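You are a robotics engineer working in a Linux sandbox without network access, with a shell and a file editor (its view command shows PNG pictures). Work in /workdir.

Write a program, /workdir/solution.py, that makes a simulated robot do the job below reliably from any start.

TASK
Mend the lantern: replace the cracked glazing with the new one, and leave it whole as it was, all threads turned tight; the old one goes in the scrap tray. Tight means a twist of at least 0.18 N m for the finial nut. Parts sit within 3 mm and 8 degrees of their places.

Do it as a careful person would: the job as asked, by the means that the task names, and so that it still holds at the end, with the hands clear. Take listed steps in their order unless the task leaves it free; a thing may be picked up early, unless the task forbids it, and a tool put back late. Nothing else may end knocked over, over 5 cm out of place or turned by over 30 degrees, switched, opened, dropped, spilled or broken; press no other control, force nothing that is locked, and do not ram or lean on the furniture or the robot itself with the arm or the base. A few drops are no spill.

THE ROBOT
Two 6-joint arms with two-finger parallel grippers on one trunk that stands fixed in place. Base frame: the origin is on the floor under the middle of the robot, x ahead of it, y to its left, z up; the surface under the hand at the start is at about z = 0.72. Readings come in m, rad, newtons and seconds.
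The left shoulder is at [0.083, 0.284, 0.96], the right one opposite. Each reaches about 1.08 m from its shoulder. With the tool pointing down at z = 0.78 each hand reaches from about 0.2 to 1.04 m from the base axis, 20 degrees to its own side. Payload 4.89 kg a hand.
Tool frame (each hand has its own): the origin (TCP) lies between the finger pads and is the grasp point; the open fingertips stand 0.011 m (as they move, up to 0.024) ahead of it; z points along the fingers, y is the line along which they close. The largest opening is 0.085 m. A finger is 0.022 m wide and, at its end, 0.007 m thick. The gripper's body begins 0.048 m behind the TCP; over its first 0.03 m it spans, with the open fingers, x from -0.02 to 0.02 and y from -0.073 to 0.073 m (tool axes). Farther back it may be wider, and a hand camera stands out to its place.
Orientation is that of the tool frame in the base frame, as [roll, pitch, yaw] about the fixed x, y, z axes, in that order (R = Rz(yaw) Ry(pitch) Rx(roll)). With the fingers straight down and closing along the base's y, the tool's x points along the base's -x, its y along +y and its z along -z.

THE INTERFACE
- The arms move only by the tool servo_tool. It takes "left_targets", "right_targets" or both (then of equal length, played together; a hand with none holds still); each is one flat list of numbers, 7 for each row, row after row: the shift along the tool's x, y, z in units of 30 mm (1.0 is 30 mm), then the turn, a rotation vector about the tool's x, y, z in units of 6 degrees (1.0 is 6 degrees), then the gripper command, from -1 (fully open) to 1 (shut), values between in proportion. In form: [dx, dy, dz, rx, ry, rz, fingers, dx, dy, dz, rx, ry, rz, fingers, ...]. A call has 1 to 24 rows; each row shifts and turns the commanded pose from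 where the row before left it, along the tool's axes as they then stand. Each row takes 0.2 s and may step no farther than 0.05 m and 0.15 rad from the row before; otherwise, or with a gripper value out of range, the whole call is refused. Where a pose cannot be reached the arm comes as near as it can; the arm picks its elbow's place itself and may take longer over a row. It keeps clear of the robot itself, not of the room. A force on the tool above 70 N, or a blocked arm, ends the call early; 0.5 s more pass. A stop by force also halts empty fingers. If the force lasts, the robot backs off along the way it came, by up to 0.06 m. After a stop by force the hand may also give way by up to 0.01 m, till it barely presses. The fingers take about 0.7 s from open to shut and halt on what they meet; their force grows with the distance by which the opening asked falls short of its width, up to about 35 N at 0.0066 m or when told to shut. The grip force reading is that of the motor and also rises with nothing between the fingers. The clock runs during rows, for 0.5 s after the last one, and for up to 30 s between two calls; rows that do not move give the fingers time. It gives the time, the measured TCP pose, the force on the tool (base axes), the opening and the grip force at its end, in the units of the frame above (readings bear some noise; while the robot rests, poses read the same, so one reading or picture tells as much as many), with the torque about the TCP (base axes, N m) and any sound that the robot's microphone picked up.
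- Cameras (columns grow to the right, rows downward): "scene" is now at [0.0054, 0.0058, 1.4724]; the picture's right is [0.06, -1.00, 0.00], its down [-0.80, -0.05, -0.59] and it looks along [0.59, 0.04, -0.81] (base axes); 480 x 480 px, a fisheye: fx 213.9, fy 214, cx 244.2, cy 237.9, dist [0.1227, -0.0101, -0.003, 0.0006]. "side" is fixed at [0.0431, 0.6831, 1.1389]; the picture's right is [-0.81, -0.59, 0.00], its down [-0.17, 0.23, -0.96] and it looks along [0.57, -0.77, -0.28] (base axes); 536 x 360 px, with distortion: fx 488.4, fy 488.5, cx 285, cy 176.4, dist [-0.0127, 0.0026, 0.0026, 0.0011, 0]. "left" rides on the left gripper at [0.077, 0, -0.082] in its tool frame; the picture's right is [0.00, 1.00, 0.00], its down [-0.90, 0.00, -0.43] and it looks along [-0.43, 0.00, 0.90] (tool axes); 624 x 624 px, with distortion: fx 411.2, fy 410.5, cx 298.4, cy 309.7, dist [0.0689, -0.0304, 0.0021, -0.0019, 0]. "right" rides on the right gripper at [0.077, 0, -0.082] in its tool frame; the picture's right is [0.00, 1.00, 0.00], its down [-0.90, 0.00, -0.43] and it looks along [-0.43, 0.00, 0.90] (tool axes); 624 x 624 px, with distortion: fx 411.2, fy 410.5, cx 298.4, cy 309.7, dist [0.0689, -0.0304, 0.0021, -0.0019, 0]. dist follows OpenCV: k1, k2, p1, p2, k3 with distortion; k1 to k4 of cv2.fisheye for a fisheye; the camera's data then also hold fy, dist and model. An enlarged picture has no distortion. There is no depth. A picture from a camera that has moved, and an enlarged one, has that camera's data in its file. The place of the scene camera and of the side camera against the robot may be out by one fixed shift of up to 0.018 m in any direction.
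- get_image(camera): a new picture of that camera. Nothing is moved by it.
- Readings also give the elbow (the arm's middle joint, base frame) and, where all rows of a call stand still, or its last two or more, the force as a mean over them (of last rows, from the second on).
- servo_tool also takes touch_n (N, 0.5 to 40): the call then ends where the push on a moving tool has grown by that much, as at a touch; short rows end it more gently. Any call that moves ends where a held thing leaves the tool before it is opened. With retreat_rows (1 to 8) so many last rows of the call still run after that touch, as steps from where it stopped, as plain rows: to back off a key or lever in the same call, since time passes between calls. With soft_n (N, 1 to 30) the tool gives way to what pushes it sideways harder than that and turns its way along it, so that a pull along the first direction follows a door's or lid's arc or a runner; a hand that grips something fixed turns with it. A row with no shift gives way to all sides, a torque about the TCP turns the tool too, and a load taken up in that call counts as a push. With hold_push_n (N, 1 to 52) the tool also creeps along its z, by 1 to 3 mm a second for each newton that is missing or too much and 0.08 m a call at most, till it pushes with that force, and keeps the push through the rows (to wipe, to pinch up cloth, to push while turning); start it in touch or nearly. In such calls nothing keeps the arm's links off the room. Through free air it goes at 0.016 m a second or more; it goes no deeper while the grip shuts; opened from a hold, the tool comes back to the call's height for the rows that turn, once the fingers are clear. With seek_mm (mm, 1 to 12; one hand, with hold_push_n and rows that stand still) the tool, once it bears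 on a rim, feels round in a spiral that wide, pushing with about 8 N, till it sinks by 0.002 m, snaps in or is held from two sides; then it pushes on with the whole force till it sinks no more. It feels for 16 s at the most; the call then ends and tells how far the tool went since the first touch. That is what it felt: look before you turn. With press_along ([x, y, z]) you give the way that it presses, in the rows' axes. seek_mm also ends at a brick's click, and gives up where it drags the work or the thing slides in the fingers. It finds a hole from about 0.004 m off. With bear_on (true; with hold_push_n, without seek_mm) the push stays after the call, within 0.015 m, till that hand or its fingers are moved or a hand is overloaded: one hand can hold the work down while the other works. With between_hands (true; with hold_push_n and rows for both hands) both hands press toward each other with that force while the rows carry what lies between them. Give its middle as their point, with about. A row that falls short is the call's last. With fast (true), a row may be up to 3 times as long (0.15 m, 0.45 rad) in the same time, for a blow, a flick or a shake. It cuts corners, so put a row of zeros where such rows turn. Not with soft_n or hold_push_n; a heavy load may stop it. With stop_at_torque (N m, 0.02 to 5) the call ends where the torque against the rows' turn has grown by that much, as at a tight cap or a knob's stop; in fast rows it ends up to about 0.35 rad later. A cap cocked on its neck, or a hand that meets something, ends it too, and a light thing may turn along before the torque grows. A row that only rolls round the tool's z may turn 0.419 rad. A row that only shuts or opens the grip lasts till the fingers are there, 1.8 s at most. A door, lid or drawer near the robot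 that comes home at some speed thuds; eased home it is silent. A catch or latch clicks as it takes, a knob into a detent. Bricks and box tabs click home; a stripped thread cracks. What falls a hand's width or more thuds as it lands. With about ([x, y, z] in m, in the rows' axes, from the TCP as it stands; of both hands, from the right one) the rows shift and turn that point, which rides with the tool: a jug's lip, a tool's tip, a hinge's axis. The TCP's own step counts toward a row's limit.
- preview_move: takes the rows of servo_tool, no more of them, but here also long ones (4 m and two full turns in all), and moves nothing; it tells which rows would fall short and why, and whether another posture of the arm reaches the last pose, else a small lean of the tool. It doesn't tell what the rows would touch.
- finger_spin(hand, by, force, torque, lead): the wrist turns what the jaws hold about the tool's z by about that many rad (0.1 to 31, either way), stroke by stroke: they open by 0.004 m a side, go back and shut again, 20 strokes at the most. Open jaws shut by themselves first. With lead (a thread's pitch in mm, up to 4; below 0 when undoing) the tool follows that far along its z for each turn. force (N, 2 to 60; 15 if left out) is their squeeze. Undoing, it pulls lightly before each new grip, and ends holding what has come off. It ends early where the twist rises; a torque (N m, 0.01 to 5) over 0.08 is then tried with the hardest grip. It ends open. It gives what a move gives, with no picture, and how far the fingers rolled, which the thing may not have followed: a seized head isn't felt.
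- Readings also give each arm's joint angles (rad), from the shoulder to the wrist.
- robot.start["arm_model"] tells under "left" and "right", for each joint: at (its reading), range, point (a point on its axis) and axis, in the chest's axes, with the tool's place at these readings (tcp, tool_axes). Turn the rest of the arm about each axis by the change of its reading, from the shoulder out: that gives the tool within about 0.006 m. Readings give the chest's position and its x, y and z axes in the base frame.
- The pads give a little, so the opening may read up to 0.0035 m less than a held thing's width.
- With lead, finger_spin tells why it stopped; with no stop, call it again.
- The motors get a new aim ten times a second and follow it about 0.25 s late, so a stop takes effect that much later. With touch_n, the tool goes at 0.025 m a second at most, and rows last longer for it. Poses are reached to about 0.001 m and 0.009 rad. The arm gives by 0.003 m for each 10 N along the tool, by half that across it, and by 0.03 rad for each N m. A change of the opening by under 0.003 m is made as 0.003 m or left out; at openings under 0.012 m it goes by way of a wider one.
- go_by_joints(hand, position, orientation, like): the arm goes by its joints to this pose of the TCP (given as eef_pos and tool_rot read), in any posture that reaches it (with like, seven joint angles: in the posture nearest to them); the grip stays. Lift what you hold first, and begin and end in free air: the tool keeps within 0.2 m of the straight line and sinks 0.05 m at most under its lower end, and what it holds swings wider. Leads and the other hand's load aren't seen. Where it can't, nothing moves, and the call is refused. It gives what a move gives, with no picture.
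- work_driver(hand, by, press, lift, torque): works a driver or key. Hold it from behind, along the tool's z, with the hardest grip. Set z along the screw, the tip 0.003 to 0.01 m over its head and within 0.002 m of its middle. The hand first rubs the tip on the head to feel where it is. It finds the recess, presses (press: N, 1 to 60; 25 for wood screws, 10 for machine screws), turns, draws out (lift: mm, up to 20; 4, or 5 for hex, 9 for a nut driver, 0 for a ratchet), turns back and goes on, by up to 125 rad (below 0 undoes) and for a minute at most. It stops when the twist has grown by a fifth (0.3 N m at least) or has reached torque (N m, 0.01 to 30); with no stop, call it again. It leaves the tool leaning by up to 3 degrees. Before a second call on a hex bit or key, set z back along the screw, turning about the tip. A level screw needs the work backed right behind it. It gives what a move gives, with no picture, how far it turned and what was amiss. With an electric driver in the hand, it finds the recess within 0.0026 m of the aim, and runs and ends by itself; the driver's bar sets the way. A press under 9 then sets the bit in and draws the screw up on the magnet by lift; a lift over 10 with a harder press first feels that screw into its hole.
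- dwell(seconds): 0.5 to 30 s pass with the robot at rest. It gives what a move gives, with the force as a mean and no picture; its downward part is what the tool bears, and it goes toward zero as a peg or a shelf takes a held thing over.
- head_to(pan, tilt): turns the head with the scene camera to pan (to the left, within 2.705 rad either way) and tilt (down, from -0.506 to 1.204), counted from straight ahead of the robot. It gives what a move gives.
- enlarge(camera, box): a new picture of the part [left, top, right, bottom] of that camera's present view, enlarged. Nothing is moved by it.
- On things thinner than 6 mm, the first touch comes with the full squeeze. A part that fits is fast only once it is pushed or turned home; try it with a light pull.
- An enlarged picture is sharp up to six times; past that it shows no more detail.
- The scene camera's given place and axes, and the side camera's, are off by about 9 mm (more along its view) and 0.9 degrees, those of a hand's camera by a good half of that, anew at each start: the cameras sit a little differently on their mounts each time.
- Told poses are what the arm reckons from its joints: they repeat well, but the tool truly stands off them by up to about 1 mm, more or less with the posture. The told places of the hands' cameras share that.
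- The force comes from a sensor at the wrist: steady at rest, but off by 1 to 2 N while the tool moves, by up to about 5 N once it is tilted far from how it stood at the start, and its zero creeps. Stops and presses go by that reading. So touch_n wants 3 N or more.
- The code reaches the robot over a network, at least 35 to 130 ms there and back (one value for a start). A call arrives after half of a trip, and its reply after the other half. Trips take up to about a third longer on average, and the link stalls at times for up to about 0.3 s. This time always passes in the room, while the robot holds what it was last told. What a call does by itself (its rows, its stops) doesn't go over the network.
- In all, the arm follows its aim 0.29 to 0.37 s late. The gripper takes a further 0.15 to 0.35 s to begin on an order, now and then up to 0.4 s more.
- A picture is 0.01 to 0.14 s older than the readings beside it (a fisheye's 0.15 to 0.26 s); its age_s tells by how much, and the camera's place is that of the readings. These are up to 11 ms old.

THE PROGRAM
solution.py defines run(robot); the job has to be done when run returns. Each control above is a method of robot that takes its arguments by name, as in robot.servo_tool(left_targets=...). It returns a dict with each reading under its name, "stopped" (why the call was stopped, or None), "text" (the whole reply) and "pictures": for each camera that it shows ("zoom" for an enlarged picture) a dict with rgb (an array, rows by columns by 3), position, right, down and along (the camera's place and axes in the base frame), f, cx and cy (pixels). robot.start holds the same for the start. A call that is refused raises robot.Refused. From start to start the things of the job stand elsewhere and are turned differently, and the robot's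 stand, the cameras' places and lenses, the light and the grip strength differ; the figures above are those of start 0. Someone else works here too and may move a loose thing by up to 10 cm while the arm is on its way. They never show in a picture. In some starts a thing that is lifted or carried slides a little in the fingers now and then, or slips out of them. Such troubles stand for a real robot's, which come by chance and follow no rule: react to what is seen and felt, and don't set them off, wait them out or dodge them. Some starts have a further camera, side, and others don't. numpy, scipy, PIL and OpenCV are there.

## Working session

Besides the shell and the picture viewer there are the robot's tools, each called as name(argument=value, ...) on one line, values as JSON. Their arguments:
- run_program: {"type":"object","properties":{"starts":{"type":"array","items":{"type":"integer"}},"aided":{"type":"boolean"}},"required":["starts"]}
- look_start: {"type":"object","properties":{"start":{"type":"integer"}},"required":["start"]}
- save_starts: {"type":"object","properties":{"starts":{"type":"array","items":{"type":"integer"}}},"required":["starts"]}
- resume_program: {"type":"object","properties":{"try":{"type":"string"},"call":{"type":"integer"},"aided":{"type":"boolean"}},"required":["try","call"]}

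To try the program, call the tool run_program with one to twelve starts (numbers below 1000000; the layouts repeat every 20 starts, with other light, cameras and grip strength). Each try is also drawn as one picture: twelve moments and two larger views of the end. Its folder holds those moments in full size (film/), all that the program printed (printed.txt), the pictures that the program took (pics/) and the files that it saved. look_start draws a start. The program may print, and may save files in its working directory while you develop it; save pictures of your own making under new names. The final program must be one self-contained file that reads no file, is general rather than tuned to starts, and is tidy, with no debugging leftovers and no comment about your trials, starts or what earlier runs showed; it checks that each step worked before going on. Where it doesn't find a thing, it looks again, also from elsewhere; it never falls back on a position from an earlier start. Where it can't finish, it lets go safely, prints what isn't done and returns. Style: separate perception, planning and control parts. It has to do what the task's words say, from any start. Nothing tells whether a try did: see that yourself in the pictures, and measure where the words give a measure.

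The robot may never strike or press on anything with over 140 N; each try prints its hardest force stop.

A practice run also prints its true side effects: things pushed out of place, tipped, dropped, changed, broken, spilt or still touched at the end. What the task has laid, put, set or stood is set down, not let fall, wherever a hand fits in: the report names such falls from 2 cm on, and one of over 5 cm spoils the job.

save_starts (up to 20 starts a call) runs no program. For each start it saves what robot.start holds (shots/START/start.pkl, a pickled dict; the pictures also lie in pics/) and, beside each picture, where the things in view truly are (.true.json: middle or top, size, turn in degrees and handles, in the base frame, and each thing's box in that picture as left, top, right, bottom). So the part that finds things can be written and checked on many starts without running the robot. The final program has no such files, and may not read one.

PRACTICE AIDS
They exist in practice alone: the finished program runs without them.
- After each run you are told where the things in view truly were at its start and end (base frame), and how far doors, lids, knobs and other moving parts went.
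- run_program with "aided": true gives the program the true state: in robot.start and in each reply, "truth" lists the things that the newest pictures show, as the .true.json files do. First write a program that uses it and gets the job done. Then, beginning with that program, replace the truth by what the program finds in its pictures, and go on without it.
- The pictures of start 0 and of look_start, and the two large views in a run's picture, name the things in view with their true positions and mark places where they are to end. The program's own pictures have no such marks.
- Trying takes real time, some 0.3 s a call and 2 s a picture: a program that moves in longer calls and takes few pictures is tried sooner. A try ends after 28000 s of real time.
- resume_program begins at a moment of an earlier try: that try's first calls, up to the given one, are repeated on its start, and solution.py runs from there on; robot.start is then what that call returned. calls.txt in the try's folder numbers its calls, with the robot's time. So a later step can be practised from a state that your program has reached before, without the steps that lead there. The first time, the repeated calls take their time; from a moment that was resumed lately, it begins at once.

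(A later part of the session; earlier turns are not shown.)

```bash
cd /workdir; ls; ls dev runs; cat dev/base2.py; echo ------; cat dev/aided2.py
```

```text
dev
pics
runs
shots
solution.py
start0
v
dev:
aided.py
aided2.py
aided_lib.py
anom.py
ba.py
base.py
base2.py
dims.json
dims.py
exp.py
mont.py
run_tail.py
show.py
sideview.py
vis.py

runs:
002_start0
003_start0
004_start0
005_start0
006_start0
007_start0
008_start0
009_start1
009_start14
009_start18
009_start2
009_start3
009_start8
010_start0
011_start13
011_start25
011_start30
011_start35
011_start4
011_start46
011_start51
011_start56
011_start67
011_start72
011_start77
011_start9
import numpy as np, cv2, pickle
from scipy.spatial.transform import Rotation as Rot
R0=np.diag([-1.,1.,-1.])
def rz(a): return Rot.from_rotvec([0,0,a]).as_matrix()
def ori(yaw,tilt=(0,0)): return Rot.from_rotvec([tilt[0],tilt[1],0]).as_matrix()@rz(yaw)@R0
def split(R,near):
    z=-R[:,2]; ax=np.cross([0,0,1],z); s=np.linalg.norm(ax)
    t=ax/s*np.arctan2(s,z[2]) if s>1e-9 else np.zeros(3)
    M=Rot.from_rotvec(-t).as_matrix()@R@R0
    y=np.arctan2(M[1,0],M[0,0])
    return near+(y-near+np.pi)%(2*np.pi)-np.pi,t[:2]
def gcmd(w): return float(np.clip(1-2*w/0.0853,-1,1))
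LOG=[]
class Arm:
    def __init__(s,robot,side):
        s.r=robot; s.side=side; s.last=robot.start; s.g=gcmd(s.width) if s.last[side+'_finger_force']<5 else 1.0; s.sync(); s.T={}
    def sync(s): s.cp=s.pos; s.cy,s.ct=s.yt
    def rd(s,k): return np.array(s.last[s.side+'_'+k])
    pos=property(lambda s:s.rd('eef_pos'))
    rot=property(lambda s:Rot.from_euler('xyz',s.rd('tool_rot')).as_matrix())
    width=property(lambda s:float(s.rd('width')))
    force=property(lambda s:s.rd('wrist_force'))
    torque=property(lambda s:s.rd('torque'))
    @property
    def yt(s):
        j=s.rd('joint angles')
        return split(s.rot,j[0]-j[6] if s.side=='right' else j[6]-j[0])
    @property
    def mid(s): return s.rd('joint angles')[0]*(1 if s.side=='right' else -1)
    def play(s,rows,**kw):
        for i in range(0,len(rows),24):
            s.last=s.r.servo_tool(**{s.side+'_targets':[float(x) for r in rows[i:i+24] for x in r]},**kw)
            if s.last['stopped']: break
        return s.last
    def go(s,p=None,yaw=None,tilt=(0,0),step=0.04,ang=0.14,g=None,hold=0,check=True,**kw):
        if g is not None: s.g=g
        p0,y0,t0=s.cp,s.cy,s.ct; p=p0 if p is None else np.array(p,float); yaw=y0 if yaw is None else yaw; t=np.array(tilt,float)
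        n=int(max(1,np.ceil(np.linalg.norm(p-p0)/step),np.ceil((abs(yaw-y0)+np.linalg.norm(t-t0))/ang)))
        rows=[]
        for i in range(n):
            Ra=ori(y0+(yaw-y0)*i/n,t0+(t-t0)*i/n); Rb=ori(y0+(yaw-y0)*(i+1)/n,t0+(t-t0)*(i+1)/n)
            rows.append(list(Ra.T@(p-p0)/n/0.03)+list(Rot.from_matrix(Ra.T@Rb).as_rotvec()/np.radians(6))+[s.g])
        s.play(rows+[[0]*6+[s.g]]*hold,**kw)
        s.cp,s.cy,s.ct=p,yaw,t
        if s.last['stopped']: s.sync(); s.show('STOP')
        elif np.linalg.norm(s.pos-p)>0.005 and check:
            s.show('SHORT'); raise RuntimeError('short')
        return s.last
    def up(s,z,**kw): return s.go([s.cp[0],s.cp[1],z],tilt=s.ct,**kw)
    def grip(s,g,n=1):
        s.g=g; return s.play([[0]*6+[g]]*n)
    def roll(s,a,step=0.41,hold=0,**kw):
        n=int(np.ceil(abs(a)/step)); s.play([[0,0,0,0,0,a/n/np.radians(6),s.g]]*n+[[0]*6+[s.g]]*hold,**kw); s.cy-=a
        if s.last['stopped']: s.cy=s.yt[0]
    def turn(s,yaw): s.roll(s.cy-yaw)
    def show(s,tag=''):
        l=s.last;d=s.side;y,t=s.yt
        ex=[x for x in l['text'].split('\n') if not x.startswith(('left_','right_','chest','head','t:','right joints','left joints','stopped','stops so'))]
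        print(f"{tag:10s} t{l['t']} {l[d+'_eef_pos']} y{np.degrees(y):.1f} tl{np.degrees(t).round(1)} F{l[d+'_wrist_force']} T{l[d+'_torque']} w{l[d+'_width']} ff{l[d+'_finger_force']}",(l['stopped'] or '')[:90],[e[:110] for e in ex] or '')
    def look(s,tag,at=None,rad=0.09,quiet=False):
        R=s.rot; c=s.pos+R@[0.077,0,-0.082]; A=R@np.array([[0,1,0],[-.902,0,-.431],[-.431,0,.902]]).T
        if at is None: box=[0,0,624,624]
        else:
            q=A.T@(np.array(at)-c); u=np.array([298,310])+411*q[:2]/q[2]; h=min(312,max(55,411*rad/q[2])); u=np.clip(u,h,624-h); box=[int(v) for v in [*(u-h),*(u+h)]]
        r=s.r.enlarge(camera=s.side,box=box); T=truth(r); pic=dict(r['pictures']['zoom']); pic['rgb']=cv2.imencode('.png',pic['rgb'])[1]
        LOG.append(dict(tag=tag,side=s.side,pos=s.pos,rot=s.rot,width=s.width,pic=pic,truth=T,t=s.last['t']))
        ch=[k for k in T if 'centre' in T[k] and (k not in W or np.linalg.norm(np.subtract(T[k]['centre'],W[k]['centre']))>0.0018 or abs(T[k]['tilt']-W[k]['tilt'])>1.5)]
        if not quiet: print('   ',tag,' | '.join(f"{k} {T[k]['centre']} {T[k]['yaw']} {T[k]['tilt']}"+(f" inhand {((R.T@(T[k]['centre']-s.pos))*1000).round(0)}" if np.linalg.norm(T[k]['centre']-s.pos)<0.05 else '') for k in ch))
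        W.update(T); return T
W={}
def truth(rep): return {x['name']:x for x in rep['truth']}
def C(k): return np.array(W[k]['centre'])
def save(): pickle.dump(LOG,open('log.pkl','wb'))
------
def calib(a,L):
    top=[*L,0.80]
    a.go([*L,0.95],0,hold=1); a.look('cal',top,0.1)
    for y in (-1.6,1.6):
        a.turn(y); a.go(hold=1); a.look('cal',top,0.1)
    a.turn(0)
    for t in ((0.35,0),(-0.35,0),(0,-0.3)):
        a.go(np.array(top)-ori(0,t)[:,2]*0.17,0,t,hold=1); a.look('cal',top,0.1)
    a.go([*L,1.05],0,hold=1); a.look('wide')
def hexyaw(k,near=0):
    y=np.radians(W[k]['yaw']+90); return near+(y-near+np.pi/6)%(np.pi/3)-np.pi/6
def pick(a,k,dz,yawf,w):
    a.up(0.95); a.go([*C(k)[:2],0.95],yawf(),g=gcmd(w),hold=1)
    for i in range(3):
        c=C(k); a.look('over '+k,c,0.08)
        a.go([*C(k)[:2],a.cp[2]],yawf()); c=C(k)
        a.go(c+[0,0,dz+0.05],hold=1); a.look('near '+k,c,0.05)
        if np.linalg.norm(C(k)-c)>0.003: a.up(0.95); a.go([*C(k)[:2],0.95],yawf()); continue
        a.go(c+[0,0,dz],step=0.005,touch_n=6,hold=1); a.look('at '+k,c,0.05)
        if np.linalg.norm(C(k)-c)<0.003: break
        a.up(0.95); a.go([*C(k)[:2],0.95],yawf())
    a.grip(1); a.show('grip '+k); a.look('grip '+k,c,0.05)
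def held(a,k,tag): 
    a.look(tag+' '+k,a.pos+a.rot[:,2]*0.015,0.03 if 'nut' in k else 0.055)
    if a.width<0.02: a.show('LOST'); a.r.dwell(seconds=2); a.up(1.0,g=-1); a.look('lost'); a.r.enlarge(camera='scene',box=[140,130,350,340]); raise RuntimeError('lost')
def put(a,k,xy,z,yaw,zc,w,tag='put'):
    a.up(zc,step=0.02,hold=1); held(a,k,'lifted')
    a.go([*xy,zc],yaw,hold=1); held(a,k,'carried'); a.look('target',[*xy,0.78],0.1)
    off=C(k)-a.pos
    t=np.array([*xy,z])-off
    a.go([*t[:2],zc]); 
    a.go(t+[0,0,0.02],step=0.015,hold=1); held(a,k,'before')
    a.go(t-[0,0,0.006],step=0.003,touch_n=5); a.show(tag); held(a,k,'down')
    if w: a.grip(gcmd(w)); a.up(a.cp[2]+0.05,step=0.02,hold=1); a.look('left '+k,C(k),0.06)
def job(robot):
    W.update(truth(robot.start))
    a=Arm(robot,'right'); b=Arm(robot,'left')
    b.go([0.33,0.68,1.1],0.5)
    robot.head_to(pan=0,tilt=0.9); r=robot.enlarge(camera='scene',box=[140,130,350,340]); W.update(truth(r))
    pic=dict(r['pictures']['zoom']); pic['rgb']=cv2.imencode('.png',pic['rgb'])[1]; LOG.append(dict(tag='scene',side='scene',pic=pic,truth=truth(r)))
    N,Rf,O,G,F='finial nut','lantern roof','cracked glazing','new glazing','lantern foot'
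    calib(a,C(F)[:2])
    y0=a.mid-2.88
    pick(a,N,0.012,lambda:y0,0.045)
    for k in range(10):
        a.roll(-np.radians(330)); a.cp[2]+=0
        z=a.pos[2]
        if k>=5:
            a.up(z+0.003,step=0.001,hold=2); a.show('pull')
            if a.force[2]>-3.5: break
            a.up(z)
        a.grip(gcmd(0.04)); a.roll(np.radians(330)); a.up(a.cp[2]+(0.00092 if k<5 else 0)); a.grip(1)
    a.up(0.93,step=0.01); a.turn(0); L=C(F)[:2]
    put(a,N,L+[0.115,-0.2],0.744,0,0.93,0.05)
    pick(a,Rf,0.012,lambda:hexyaw(Rf),0.085)
    put(a,Rf,L+[0.115,-0.09],0.742,0,0.93,0.085)
    pick(a,O,0.024,lambda:hexyaw(O),0.08)
    put(a,O,C('scrap tray')[:2],0.761,0,0.945,0.07)
    a.up(0.95); a.go([0.42,L[1]-0.33,1.08],0)
    calib(b,C(F)[:2])
    pick(b,G,0.024,lambda:hexyaw(G),0.08)
    put(b,G,C(F)[:2],0.811,hexyaw(F),0.945,0.07)
    b.up(0.95); b.go([0.33,0.68,1.1],0.5)
    a.go([*L,0.95],0,hold=1); a.look('over '+G,C(G),0.08)
    pick(a,Rf,0.012,lambda:hexyaw(Rf),0.085)
    put(a,Rf,C(F)[:2],0.846,hexyaw(F),0.93,0.085)
    pick(a,N,0.012,lambda:0,0.05)
    put(a,N,C(F)[:2],0.880,0,0.93,0)
    a.grip(gcmd(0.04)); a.up(0.95,hold=1); a.look('end',C(Rf),0.08)
def run(robot):
    import contextlib
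    try:
        with open('out.txt','w') as f, contextlib.redirect_stdout(f): job(robot)
    except RuntimeError as e: print('FAILED',e,LOG[-2]['tag'])
    finally: save()
```

```bash
cd /workdir; cat dev/vis.py; echo ------; cat dev/dims.py; echo -----; cat dev/dims.json; echo ----; cat dev/ba.py; echo ----; cat dev/show.py; cat dev/anom.py
```

```text
import numpy as np, cv2
from scipy.spatial.transform import Rotation as Rot
from scipy.optimize import least_squares

def rotvec(v): return cv2.Rodrigues(np.asarray(v,float))[0]
class Pose:
    def __init__(s,p,R=np.eye(3)): s.p=np.array(p,float); s.R=np.array(R,float)
    def __call__(s,x): return np.asarray(x)@s.R.T+s.p
    def __matmul__(s,o): return Pose(s(o.p),s.R@o.R)
    def inv(s): return Pose(-s.R.T@s.p,s.R.T)
    def nudged(s,d): return Pose(s.p+d[:3],rotvec(d[3:])@s.R)
    @property
    def yaw(s): return np.arctan2(s.R[1,0]-s.R[0,1],s.R[0,0]+s.R[1,1])
    @property
    def lean(s): return np.arccos(np.clip(s.R[2,2],-1,1))

class Shape:
    def __init__(s,solids,z0=0):
        V,F,E=[],[],[]
        for n,smooth,prof in solids:
            ang=np.pi/2+np.pi/n+2*np.pi*np.arange(n)/n
            v0,f0=len(V),len(F); m=len(prof)
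            for r,z,*_ in prof:
                V+=[(r/np.cos(np.pi/n)*np.cos(a),r/np.cos(np.pi/n)*np.sin(a),z-z0) for a in ang]
            for i in range(m-1):
                for k in range(n):
                    F.append([v0+i*n+k,v0+i*n+(k+1)%n,v0+(i+1)*n+(k+1)%n,v0+(i+1)*n+k])
            closed=prof[0][:2]==prof[-1][:2]
            for i in range(m-1):
                for k in range(n):
                    f=f0+i*n+k
                    if prof[i][0]>0 and (i>0 or closed): E.append((F[f][0],F[f][1],f,f0+((i-1)%(m-1))*n+k,len(prof[i])<3))
                    if prof[i][1]!=prof[i+1][1]: E.append((F[f][0],F[f][3],f,f0+i*n+(k-1)%n,not smooth))
        s.V=np.array(V)/1000; s.F=np.array(F); s.E=np.array(E,int)
        q=s.V[s.F]; N=np.cross(q[:,2]-q[:,0],q[:,3]-q[:,1]); s.N=N/np.linalg.norm(N,axis=1,keepdims=True)
    def facing(s,eye): return np.einsum('ij,ij->i',s.N,eye-s.V[s.F[:,0]])>0

def hidden(P,eye,quads):
    if not len(quads): return np.zeros(len(P),bool)
    q=quads-eye; d=P-eye
    side=np.cross(q,np.roll(q,-1,1)); inside=(np.einsum('fkj,pj->pfk',side,d)<=1e-15).all(2)
    N=np.cross(q[:,2]-q[:,0],q[:,3]-q[:,1]); N/=np.linalg.norm(N,axis=1,keepdims=True)
    behind=(np.einsum('fj,fj->f',N,q[:,0])-d@N.T)>2e-4
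    return (inside&behind).any(1)
BOX=Shape([(4,False,[(0,-1000),(1000,-1000),(1000,1000),(0,1000)])])
def gripper_quads(tool,width,eye):
    tip=0.011+np.sqrt(0.05715**2-(width/2-0.005)**2)-0.0431
    out=[]
    for sgn in (-1,1):
        for c,h in (([0,sgn*(width/2+0.007),tip-0.02],[0.012,0.008,0.021]),([0,sgn*(width/2+0.025),tip-0.06],[0.017,0.024,0.032])):
            out.append((c,h))
    out.append(([0,0,-0.075],[0.038,0.05,0.027]))
    Q=np.concatenate([tool(BOX.V*h+c)[BOX.F] for c,h in out])
    N=np.cross(Q[:,2]-Q[:,0],Q[:,3]-Q[:,1])
    return Q[np.einsum('ij,ij->i',N,eye-Q[:,0])>0]

class View:
    def __init__(s,pic,tool=None,width=None):
        s.rgb=pic['rgb']; s.f=pic['f']; s.c=np.array([pic['cx'],pic['cy']]); s.tool=tool; s.width=width
        s.told=Pose(pic['position'],Rot.from_matrix(np.array([pic['right'],pic['down'],pic['along']]).T).as_matrix()); s.cam=s.told
        s.log=cv2.GaussianBlur(np.log(s.rgb.astype(np.float32)+25),(0,0),0.8); s.size=np.array(s.rgb.shape[1::-1])
    def correct(s,d): s.cam=s.told@Pose(d[:3],rotvec(d[3:]))
    def project(s,P):
        q=(P-s.cam.p)@s.cam.R
        return s.c+s.f*q[...,:2]/np.maximum(q[...,2:],1e-3)
    def outline(s,shape,pose,others=(),gap=7):
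        eye=pose.inv()(s.cam.p); front=shape.facing(eye); E=shape.E
        a,b=front[E[:,2]],front[E[:,3]]
        idx=np.flatnonzero((a!=b)|(a&b&(E[:,4]>0)))
        uv=s.project(pose(shape.V)); d=uv[E[idx,1]]-uv[E[idx,0]]; ln=np.linalg.norm(d,axis=1)
        cnt=np.minimum(np.round(ln/gap).astype(int),60); k=np.repeat(np.arange(len(idx)),cnt)
        t=((np.arange(len(k))-np.repeat(np.cumsum(cnt)-cnt,cnt)+0.5)/cnt[k])[:,None]
        e=idx[k]; P=shape.V[E[e,0]]*(1-t)+shape.V[E[e,1]]*t; n=d[k][:,::-1]*[1,-1]/ln[k,None]
        W=pose(P); u=s.project(W)
        ok=((u>4)&(u<s.size-5)).all(1)
        Q=[pose(shape.V)[shape.F[front]]]+[p(o.V)[o.F[o.facing(p.inv()(s.cam.p))]] for o,p in others]
        if s.tool is not None: Q.append(gripper_quads(s.tool,s.width,s.cam.p))
        ok[ok]=~hidden(W[ok],s.cam.p,np.concatenate(Q))
        s.dbg=(e[ok],t[ok])
        return P[ok],n[ok]
    def snap(s,u,n,reach):
        r=int(np.ceil(reach))+2; off=np.arange(-r,r+1)
        g=u[:,None,None]+off[None,:,None,None]*n[:,None,None]+np.array([-2.5,0,2.5])[None,None,:,None]*(n[:,::-1]*[1,-1])[:,None,None]
        g=g.reshape(len(u),-1,2).astype(np.float32)
        pr=cv2.remap(s.log,g[...,0],g[...,1],cv2.INTER_LINEAR,borderMode=cv2.BORDER_REPLICATE).reshape(len(u),len(off),3,3).mean(2)
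        m=np.linalg.norm(pr[:,2:]-pr[:,:-2],axis=2)
        c=m[:,1:-1]; peak=(c>=m[:,:-2])&(c>m[:,2:]); o=off[2:-2]
        val=peak*c/(c+0.15)*np.exp(-0.5*(o/(0.7*reach))**2)
        k=val.argmax(1); i=np.arange(len(u)); l,cc,rr=m[i,k],m[i,k+1],m[i,k+2]
        sub=np.clip(0.5*(l-rr)/np.minimum(l-2*cc+rr,-1e-6),-0.5,0.5)
        w=np.where(val[i,k]>0,np.clip((cc-0.03)/0.12,0,1),0)
        return u+(o[k]+sub)[:,None]*n,w
def draw(v,items,r=1):
    im=v.rgb.copy()
    for sh,po in items:
        P,n=v.outline(sh,po,[x for x in items if x[1] is not po],gap=5)
        for u in v.project(po(P)): cv2.circle(im,(int(round(u[0]*8)),int(round(u[1]*8))),r*8,(0,255,0),-1,cv2.LINE_AA,3)
    return im
def edge_field(v,blur):
    k=max(1,int(blur/1.5))
    im=cv2.resize(v.log,None,fx=1/k,fy=1/k,interpolation=cv2.INTER_AREA) if k>1 else v.log
    gx=cv2.Sobel(im,cv2.CV_32F,1,0,scale=0.25); gy=cv2.Sobel(im,cv2.CV_32F,0,1,scale=0.25)
    xx,yy,xy=(gx*gx).sum(2),(gy*gy).sum(2),(gx*gy).sum(2)
    ab=np.dstack([xx-yy,2*xy])/(xx+yy+0.2**2)[...,None]
    return cv2.GaussianBlur(ab,(0,0),blur/k*0.6),k
def search(v,items,pose,span,step,yaws=(0,),others=()):
    px=v.f/np.linalg.norm(pose.p-v.cam.p)
    ab,k=edge_field(v,max(1.0,step*px*0.7))
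    ax=[np.arange(-np.floor(s/step),np.floor(s/step)+1)*step for s in span]
    D=np.stack(np.meshgrid(*ax,indexing='ij'),-1).reshape(-1,3)
    best=(-1,None)
    for y in yaws:
        po=Pose(pose.p,rotvec([0,0,y])@pose.R); placed=[(sh,po@rel) for sh,rel in items]
        W,N=[],[]
        for i,(sh,p) in enumerate(placed):
            P,n=v.outline(sh,p,placed[:i]+placed[i+1:]+list(others),gap=12); W.append(p(P)); N.append(n)
        W,N=np.concatenate(W),np.concatenate(N)
        c2=np.stack([N[:,0]**2-N[:,1]**2,2*N[:,0]*N[:,1]],1).astype(np.float32)
        u=((v.project(W[None]+D[:,None])+0.5)/k-0.5).astype(np.float32)
        sc=np.concatenate([(cv2.remap(ab,u[i:i+30000],None,cv2.INTER_LINEAR)*c2).sum(2).mean(1) for i in range(0,len(u),30000)])
        j=sc.argmax()
        if sc[j]>best[0]: best=(sc[j],Pose(po.p+D[j],po.R))
    return best[1],best[0]
def refine(v,items,pose,sigma,reaches=(8,5,3,2,2),others=()):
    start=pose; tot=np.zeros(6); sigma=np.array(sigma)
    for reach in reaches:
        placed=[(sh,pose@rel) for sh,rel in items]; W,N=[],[]
        for i,(sh,p) in enumerate(placed):
            P,n=v.outline(sh,p,placed[:i]+placed[i+1:]+list(others)); W.append(p(P)); N.append(n)
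        W,N=np.concatenate(W),np.concatenate(N); u=v.project(W)
        m,w=v.snap(u,N,reach); r0=((m-u)*N).sum(1)
        J=np.stack([((v.project(W+(e[:3]+np.cross(e[3:],W-pose.p))*1e-5)-u)*N).sum(1)*1e5 for e in np.eye(6)],1)
        d=np.zeros(6)
        for _ in range(6):
            ww=w/(1+((r0-J@d)/(0.3*reach))**2)**2/4
            d=np.linalg.solve(J.T@(J*ww[:,None])+np.diag(sigma**-2.),J.T@(ww*r0)-tot/sigma**2)
        tot+=d; pose=pose.nudged(d)
    return pose,np.mean(w*(abs(r0-J@d)<1.2))
------
import sys; sys.path.insert(0,'dev')
from vis import *; from show import *
import json,os
D=dict(ph=14,wr=44,wz=20,hr=28,hz0=51,sr=21.5,sz1=58,sr2=20.5,sz=59,cr=6,cz=80,rr=2.8,
 gi=22, rz=14,d0=24,d1=19.5,dz1=22,d2=10,hole=3.5,
 nz0=3,nz1=13,nr2=3.8,nz2=16,nz3=18,nr4=6.2,nz4=21,nr5=1,tr=55,ti=52,nr=12.56,pr=58,go=25,ro=28)
if os.path.exists('dev/dims.json'): D.update(json.load(open('dev/dims.json')))
def shapes(D):
    d=type('o',(),D)
    return {'lantern foot':Shape([(4,False,[(0,0),(d.pr,0),(d.pr,d.ph),(d.wr,d.ph),(d.wr,d.wz),(0,d.wz)]),
        (6,False,[(0,44),(14,44),(d.hr,d.hz0),(d.hr,54),(d.sr,54),(d.sr,d.sz1),(d.sr2,d.sz),(0,d.sz)]),
        (16,True,[(0,d.sz),(d.cr,d.sz),(d.cr,d.cz),(d.rr,d.cz),(d.rr,140),(0,140)])],70),
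     'new glazing':Shape([(6,False,[(d.gi,0),(d.go,0),(d.go,56),(d.gi,56),(d.gi,0)])],28),
     'lantern roof':Shape([(6,False,[(0,0),(21.5,0),(21.5,6),(d.ro,6),(d.ro,d.rz),(d.d0,d.rz),(d.d1,d.dz1),(d.d2,26),(0,26)])],13),
     'finial nut':Shape([(12,True,[(0,0),(8,0),(8,d.nz0),(d.nr,d.nz0),(d.nr,d.nz1),(d.nr2,d.nz2),(d.nr2,d.nz3,0),(d.nr4,d.nz4),(d.nr5,30),(0,30)])],15)}
def tpose(t): return Pose(t['centre'],rotvec([0,0,np.radians(t['yaw']+90)]))
def view(e): return View(e['pic'],Pose(e['pos'],e['rot']),e['width'])
if __name__=='__main__':
    L=load('runs/008_start0'); S=shapes(D); S['cracked glazing']=S['new glazing']
    ims=[]
    for i in map(int,sys.argv[1:]):
        e=L[i]; v=view(e)
        ims.append((e['tag'],draw(v,[(S[k],tpose(t)) for k,t in e['truth'].items() if k in S])))
    grid(ims,3,520)
-----
{"ph": 14.399440180333713, "wr": 44.0231754359156, "wz": 17.6847448157629, "hr": 27.109103057632165, "hz0": 51, "sr": 20.976325810519153, "sz1": 58.80415687338172, "sr2": 21.033033228944568, "sz": 59.01957009217761, "cr": 6.999618869146119, "cz": 84.23516375712688, "rr": 2.8327146251883413, "gi": 21.228685568729105, "rz": 14.881118877377277, "d0": 24.158059668138694, "d1": 19.92015785283617, "dz1": 21.864058292368533, "d2": 10.245047233137967, "hole": 3.5, "nz0": 3.1612784531188076, "nz1": 12.029651319236402, "nr2": 5.0711638778699175, "nz2": 18.41152334545716, "nz3": 18, "nr4": 6.729710222507395, "nz4": 19.978946460918962, "nr5": 1.4543945952307304, "tr": 55, "ti": 52, "nr": 12.56, "pr": 57.62586157839508, "go": 25, "ro": 28}----
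import sys; sys.path.insert(0,'dev')
from dims import *
N,Rf,O,G,F='finial nut','lantern roof','cracked glazing','new glazing','lantern foot'
I=Pose([0,0,0])
def SS(D): S=shapes(D); S[O]=S[G]; return S
obs=[]; he={}
for run in ['008_start0','009_start1','009_start18']:
    L=load('runs/'+run); S=SS(D)
    for side in ('right','left'):
        ds=[]
        for e in L:
            if e['tag']=='cal' and e['side']==side:
                v=view(e); fp=tpose(e['truth'][F]); items=[(S[k],fp.inv()@tpose(e['truth'][k])) for k in ([F,O,Rf] if side=='right' else [F])]
                p,sc=search(v,items,fp,[.012,.012,.012],.002); p,q=refine(v,items,p,[.003]*3+[.02]*3,(10,8,5,3,3))
                T=v.told.inv()@fp@p.inv()@v.told; ds.append(np.r_[T.p,Rot.from_matrix(T.R).as_rotvec()]); print(run,side,round(sc,2),round(q,2),(ds[-1]*1000).round(1))
        he[run,side]=np.median(ds,0)
    for i,e in enumerate(L):
        t=e['tag']
        if t=='cal': obs.append([run,e,view(e),[F,O,Rf] if e['side']=='right' else [F],False])
        elif t.split()[0] in('over','near','left','lifted','before') and not(run=='009_start18' and G in t and t.split()[0] in('over','near','lifted','before')) and i<66:
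            obs.append([run,e,view(e),[t.split(' ',1)[1]],True])
for o in obs:
    run,e,v,ks,free=o; v.correct(he[run,e['side']]); S=SS(D); ps={k:tpose(t) for k,t in e['truth'].items() if k in S}
    if free:
        k=ks[0]; oth=[(S[j],ps[j]) for j in ps if j!=k]
        p,_=search(v,[(S[k],I)],ps[k],[.002,.002,.002],.0005,np.radians([-10,0,10]) if k==N else (0,),oth); ps[k],_=refine(v,[(S[k],I)],p,[.001]*3+[.003,.003,.1],others=oth)
    o.append(ps); o.append(np.zeros(6))
keys='ph wr wz hr sr sz1 sr2 sz cr cz rr gi rz d0 d1 dz1 d2 nz0 nz1 nr2 nz2 nr4 nz4 nr5 pr'.split(); hk=list(he)
for reach in (12,10,8,6,6,4,4,3,3,2,2,2):
    S=SS(D); Sd=[SS({**D,k:D[k]+0.01}) for k in keys]; n=len(keys)+6*len(hk)+6*len(obs); H=np.zeros((n,n)); g=np.zeros(n); res=[]
    for oi,o in enumerate(obs):
        run,e,v,ks,free,ps,dn=o; h=he[run,e['side']]; v.correct(h); hi=len(keys)+6*hk.index((run,e['side'])); ni=len(keys)+6*len(hk)+6*oi; c=ps[ks[0]].p
        def mv(p,d): return Pose(c+d[:3]+rotvec(d[3:])@(p.p-c),rotvec(d[3:])@p.R)
        for k in ks:
            v.correct(h); p=mv(ps[k],dn); P,nn=v.outline(S[k],p,[(S[j],mv(ps[j],dn)) for j in ps if j!=k]); ei,t=v.dbg; u=v.project(p(P)); m,w=v.snap(u,nn,reach); r=((m-u)*nn).sum(1); E=S[k].E
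            J=[((v.project(p(s[k].V[E[ei,0]]*(1-t)+s[k].V[E[ei,1]]*t))-u)*nn).sum(1)*100 for s in Sd]
            Jn=[((v.project(mv(ps[k],dn+x*1e-5)(P))-u)*nn).sum(1)*1e5 for x in np.eye(6)]
            for x in np.eye(6): v.correct(h+x*1e-5); J.append(((v.project(p(P))-u)*nn).sum(1)*1e5)
            J=np.array(J+Jn).T; w=w/(1+(r/(0.4*reach))**2)**2/4; ix=np.r_[:len(keys),hi:hi+6,ni:ni+6]
            H[np.ix_(ix,ix)]+=J.T@(J*w[:,None]); g[ix]+=J.T@(w*r); res.append(np.mean(abs(r)<1))
        sg=np.array([.002,.002,.002,.003,.003,.2] if free else [.0004]*3+[.001]*3); H[ni:ni+6,ni:ni+6]+=np.diag(sg**-2); g[ni:ni+6]-=dn/sg**2
    H+=np.diag(np.r_[np.ones(len(keys))*1,np.ones(n-len(keys))]); d=np.linalg.solve(H,g)
    for i,k in enumerate(keys): D[k]+=d[i]
    for i,k in enumerate(hk): he[k]=he[k]+d[len(keys)+6*i:][:6]
    for i,o in enumerate(obs): o[6]=o[6]+d[len(keys)+6*len(hk)+6*i:][:6]
    print(reach,np.mean(res).round(3),end='; ')
print({k:round(float(D[k]),2) for k in keys}); json.dump(D,open('dev/dims.json','w'))
for k in hk: print(k,(he[k]*1000).round(1))
for o in obs[:60]:
    if not o[4] and o[0]=='008_start0': print((o[6]*1000).round(2))
S=SS(D); ims=[]
for o in obs:
    run,e,v,ks,free,ps,dn=o
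    if run=='008_start0' and (e['tag'] in('lifted '+N,'left '+N,'left '+Rf,'before '+G) or e['tag']=='cal'):
        v.correct(he[run,e['side']]); c=ps[ks[0]].p
        ims.append((e['tag'],draw(v,[(S[k],Pose(c+dn[:3]+rotvec(dn[3:])@(ps[k].p-c),rotvec(dn[3:])@ps[k].R)) for k in ks])))
grid([ims[i] for i in (3,6,7,8,12,15)],3,560)
----
import pickle,sys,numpy as np,cv2
def load(d):
    L=pickle.load(open(d+'/log.pkl','rb'))
    for e in L:
        e['pic']['rgb']=cv2.imdecode(e['pic']['rgb'],1)
    return L
def grid(ims,cols,size,out='/workdir/v/m.png'):
    o=[]
    for tag,im in ims:
        s=size/max(im.shape[:2]); im=cv2.resize(im,None,fx=s,fy=s,interpolation=cv2.INTER_AREA if s<1 else cv2.INTER_CUBIC)
        c=np.zeros((size,size,3),np.uint8); im=im[:size,:size]; c[:im.shape[0],:im.shape[1]]=im
        cv2.putText(c,tag,(3,13),0,0.45,(0,255,255),1); o.append(c)
    while len(o)%cols: o.append(np.zeros_like(o[0]))
    cv2.imwrite(out,np.vstack([np.hstack(o[i:i+cols]) for i in range(0,len(o),cols)])[...,::-1])
if __name__=='__main__':
    L=load(sys.argv[1])
    if len(sys.argv)==2: print(' | '.join(f"{i} {e['tag']}" for i,e in enumerate(L)))
    else: grid([(f"{i} {L[int(i)]['tag']}",L[int(i)]['pic']['rgb']) for i in sys.argv[4:]],int(sys.argv[2]),int(sys.argv[3]))
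import pickle,sys,numpy as np
for d in sys.argv[1:]:
    L=pickle.load(open(d+'/log.pkl','rb')); prev={}; ih=None
    print(d,len(L))
    for i,e in enumerate(L):
        if e['side']=='scene': continue
        held=None
        for k,t in e['truth'].items():
            if 'centre' not in t: continue
            c=np.array(t['centre'])
            if e['tag'].endswith(k) and e['tag'].split()[0] in('grip','lifted','carried','before','down'):
                o=e['rot'].T@(c-e['pos'])*1000
                if e['tag'].startswith('grip'): ih=(o,t['tilt'])
                elif np.linalg.norm(o-ih[0])>1.9 or abs(t['tilt']-ih[1])>1.5: print('  slide',i,e['tag'],ih[0].round(),ih[1],'->',o.round(),t['tilt'],e['width']); ih=(o,t['tilt'])
                if e['tag'].startswith('grip') and t['tilt']>1: print('  tilt',e['tag'],t['tilt'],o.round(),e['width'])
            elif k in prev and np.linalg.norm(c-prev[k])>0.0025 and np.linalg.norm(c-e['pos'])>0.04 and not e['tag'].startswith('left'): print('  moved',i,e['tag'],k,prev[k],c)
            prev[k]=c
```

```bash
cd /workdir; cut -c1-260 runs/011_start25/out.txt | tail -22; echo; echo =======; cut -c1-260 runs/011_start46/out.txt | sed -n '/new glazing/,$p' | tail -50
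```

```text
    grip lantern roof 
    lifted lantern roof lantern roof [0.804, -0.039, 0.918] -90.0 0 inhand [ 1.  0. 14.]
    carried lantern roof lantern roof [0.689, 0.051, 0.918] -90.0 0 inhand [ 1. -0. 14.]
    target 
    before lantern roof lantern roof [0.691, 0.051, 0.867] -90.0 0 inhand [ 1.  1. 15.]
STOP       t270.3 [0.6921, 0.0505, 0.8601] y0.0 tl[-0.1 -0.2] F[0.6, -1.2, 0.4] T[0.08, 0.11, 0.01] w0.0561 ff41.8 stopped in row 9 (right hand): the force on the tool changed by as much as was asked; the  
put        t270.3 [0.6921, 0.0505, 0.8601] y0.0 tl[-0.1 -0.2] F[0.6, -1.2, 0.4] T[0.08, 0.11, 0.01] w0.0561 ff41.8 stopped in row 9 (right hand): the force on the tool changed by as much as was asked; the  
    down lantern roof lantern roof [0.691, 0.051, 0.846] -90.0 0 inhand [ 1.  1. 14.]
    left lantern roof 
    over finial nut 
    near finial nut 
    at finial nut 
grip finial nut t284.6 [0.8066, -0.1488, 0.7566] y-0.0 tl[ 0.1 -0.2] F[0.6, -0.5, 0.1] T[0.07, 0.07, 0.01] w0.0253 ff43.1  
    grip finial nut 
    lifted finial nut finial nut [0.807, -0.149, 0.918] -135.0 0 inhand [-0.  0. 12.]
    carried finial nut finial nut [0.69, 0.051, 0.918] -135.0 0 inhand [-1.  1. 12.]
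    target 
    before finial nut finial nut [0.689, 0.05, 0.9] -135.0 0 inhand [-1.  0. 12.]
STOP       t294.9 [0.6886, 0.0497, 0.8963] y-0.0 tl[0.1 0.2] F[0.3, -0.9, 1.2] T[0.11, 0.08, 0.0] w0.0253 ff42.5 stopped in row 8 (right hand): the force on the tool changed by as much as was asked; the  
put        t294.9 [0.6886, 0.0497, 0.8963] y-0.0 tl[0.1 0.2] F[0.3, -0.9, 1.2] T[0.11, 0.08, 0.0] w0.0253 ff42.5 stopped in row 8 (right hand): the force on the tool changed by as much as was asked; the  
    down finial nut finial nut [0.689, 0.05, 0.884] -135.0 0 inhand [-0.  0. 12.]
    end finial nut [0.428, -0.076, 0.735] 107.0 0

=======
    over new glazing 
    near new glazing new glazing [0.755, 0.19, 0.757] 124.0 0
    over new glazing 
    near new glazing 
    at new glazing 
grip new glazing t225.5 [0.7529, 0.1876, 0.7834] y-26.1 tl[-0.4  0.1] F[0.5, 0.0, 0.7] T[0.04, 0.07, 0.0] w0.05 ff37.1  
    grip new glazing new glazing [0.753, 0.187, 0.757] 124.0 0 inhand [-0. -0. 26.]
    lifted new glazing new glazing [0.753, 0.188, 0.921] 124.0 0 inhand [-0. -0. 26.]
    carried new glazing new glazing [0.688, 0.048, 0.92] 150.0 0 inhand [-1.  0. 26.]
    target 
    before new glazing new glazing [0.687, 0.048, 0.833] 150.0 0 inhand [-0. -0. 27.]
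STOP       t236.2 [0.6872, 0.048, 0.8444] y-0.3 tl[-0.1 -0.1] F[-0.3, -0.6, 1.1] T[0.08, -0.05, 0.0] w0.05 ff37.2 stopped in row 8 (left hand): the force on the tool changed by as much as was asked; the c 
put        t236.2 [0.6872, 0.048, 0.8444] y-0.3 tl[-0.1 -0.1] F[-0.3, -0.6, 1.1] T[0.08, -0.05, 0.0] w0.05 ff37.2 stopped in row 8 (left hand): the force on the tool changed by as much as was asked; the c 
    down new glazing new glazing [0.688, 0.048, 0.818] 150.0 0 inhand [-1.  0. 26.]
    left new glazing new glazing [0.686, 0.043, 0.815] 150.0 10
    over new glazing 
    over lantern roof 
    near lantern roof 
    at lantern roof 
grip lantern roof t259.7 [0.8051, -0.0393, 0.7571] y0.2 tl[ 0.1 -0.1] F[0.2, 0.2, 1.5] T[0.0, 0.03, -0.01] w0.056 ff37.9  
    grip lantern roof lantern roof [0.804, -0.039, 0.742] -90.0 0 inhand [ 1.  0. 15.]
    lifted lantern roof lantern roof [0.804, -0.039, 0.918] -90.0 0 inhand [ 1.  0. 15.]
    carried lantern roof lantern roof [0.688, 0.052, 0.918] -90.0 0 inhand [ 1.  0. 15.]
    target 
    before lantern roof lantern roof [0.69, 0.051, 0.87] -90.0 0 inhand [ 1. -0. 15.]
STOP       t269.5 [0.6908, 0.0509, 0.8757] y0.2 tl[ 0.1 -0.1] F[0.1, -0.1, 1.8] T[0.02, 0.0, 0.0] w0.056 ff37.5 stopped in row 6 (right hand): the force on the tool changed by as much as was asked; the  
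put        t269.5 [0.6908, 0.0509, 0.8757] y0.2 tl[ 0.1 -0.1] F[0.1, -0.1, 1.8] T[0.02, 0.0, 0.0] w0.056 ff37.5 stopped in row 6 (right hand): the force on the tool changed by as much as was asked; the  
    down lantern roof lantern roof [0.69, 0.051, 0.861] -90.0 0 inhand [ 1.  0. 15.]
    left lantern roof lantern roof [0.69, 0.05, 0.859] -89.0 5
    over finial nut 
    near finial nut 
    at finial nut 
grip finial nut t284.5 [0.8064, -0.1489, 0.7563] y0.2 tl[ 0.1 -0.2] F[-0.3, 0.1, 0.8] T[0.03, -0.03, 0.01] w0.0252 ff38.4  
    grip finial nut 
    lifted finial nut finial nut [0.806, -0.149, 0.918] -135.0 0 inhand [-0.  0. 13.]
    carried finial nut finial nut [0.689, 0.051, 0.918] -135.0 0 inhand [-0. -0. 12.]
    target 
    before finial nut finial nut [0.689, 0.051, 0.899] -135.0 0 inhand [ 0.  0. 12.]
STOP       t294.5 [0.6887, 0.0509, 0.9002] y0.2 tl[ 0.1 -0.2] F[-0.4, 0.1, 1.2] T[0.0, -0.07, 0.0] w0.0252 ff37.5 stopped in row 7 (right hand): the force on the tool changed by as much as was asked; the  
put        t294.5 [0.6887, 0.0509, 0.9002] y0.2 tl[ 0.1 -0.2] F[-0.4, 0.1, 1.2] T[0.0, -0.07, 0.0] w0.0252 ff37.5 stopped in row 7 (right hand): the force on the tool changed by as much as was asked; the  
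    down finial nut finial nut [0.689, 0.051, 0.888] -135.0 0 inhand [-0.  0. 12.]
    end finial nut [0.688, 0.05, 0.887] -135.0 5
```

```bash
cd /workdir; ls runs/011_start25 runs/011_start25/film; python3 dev/show.py runs/011_start25; python3 dev/show.py runs/011_start46
```

```text
runs/011_start25:
calls.txt
film
film.png
log.pkl
out.txt
pics
printed.txt
solution.py

runs/011_start25/film:
00_0s.png
01_19s.png
02_41s.png
03_59s.png
04_76s.png
05_99s.png
06_117s.png
07_152s.png
08_181s.png
09_216s.png
10_268s.png
11_298s.png
0 scene | 1 cal | 2 cal | 3 cal | 4 cal | 5 cal | 6 cal | 7 wide | 8 over finial nut | 9 near finial nut | 10 at finial nut | 11 grip finial nut | 12 lifted finial nut | 13 carried finial nut | 14 target | 15 before finial nut | 16 down finial nut | 17 left finial nut | 18 over lantern roof | 19 near lantern roof | 20 at lantern roof | 21 grip lantern roof | 22 lifted lantern roof | 23 carried lantern roof | 24 target | 25 before lantern roof | 26 down lantern roof | 27 left lantern roof | 28 over cracked glazing | 29 near cracked glazing | 30 at cracked glazing | 31 grip cracked glazing | 32 lifted cracked glazing | 33 carried cracked glazing | 34 target | 35 before cracked glazing | 36 down cracked glazing | 37 left cracked glazing | 38 cal | 39 cal | 40 cal | 41 cal | 42 cal | 43 cal | 44 wide | 45 over new glazing | 46 near new glazing | 47 over new glazing | 48 near new glazing | 49 at new glazing | 50 grip new glazing | 51 lifted new glazing | 52 carried new glazing | 53 target | 54 before new glazing | 55 down new glazing | 56 left new glazing | 57 over new glazing | 58 over lantern roof | 59 near lantern roof | 60 at lantern roof | 61 grip lantern roof | 62 lifted lantern roof | 63 carried lantern roof | 64 target | 65 before lantern roof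 | 66 down lantern roof | 67 left lantern roof | 68 over finial nut | 69 near finial nut | 70 at finial nut | 71 grip finial nut | 72 lifted finial nut | 73 carried finial nut | 74 target | 75 before finial nut | 76 down finial nut | 77 end
0 scene | 1 cal | 2 cal | 3 cal | 4 cal | 5 cal | 6 cal | 7 wide | 8 over finial nut | 9 near finial nut | 10 at finial nut | 11 grip finial nut | 12 lifted finial nut | 13 carried finial nut | 14 target | 15 before finial nut | 16 down finial nut | 17 left finial nut | 18 over lantern roof | 19 near lantern roof | 20 at lantern roof | 21 grip lantern roof | 22 lifted lantern roof | 23 carried lantern roof | 24 target | 25 before lantern roof | 26 down lantern roof | 27 left lantern roof | 28 over cracked glazing | 29 near cracked glazing | 30 at cracked glazing | 31 grip cracked glazing | 32 lifted cracked glazing | 33 carried cracked glazing | 34 target | 35 before cracked glazing | 36 down cracked glazing | 37 left cracked glazing | 38 cal | 39 cal | 40 cal | 41 cal | 42 cal | 43 cal | 44 wide | 45 over new glazing | 46 near new glazing | 47 over new glazing | 48 near new glazing | 49 at new glazing | 50 grip new glazing | 51 lifted new glazing | 52 carried new glazing | 53 target | 54 before new glazing | 55 down new glazing | 56 left new glazing | 57 over new glazing | 58 over lantern roof | 59 near lantern roof | 60 at lantern roof | 61 grip lantern roof | 62 lifted lantern roof | 63 carried lantern roof | 64 target | 65 before lantern roof | 66 down lantern roof | 67 left lantern roof | 68 over finial nut | 69 near finial nut | 70 at finial nut | 71 grip finial nut | 72 lifted finial nut | 73 carried finial nut | 74 target | 75 before finial nut | 76 down finial nut | 77 end
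```

```bash
cd /workdir; python3 dev/show.py runs/011_start46 4 400 0 7 1 4 13 14 15 23 24 25 44 45 52 53 54 56
```

```text
(no output)
```

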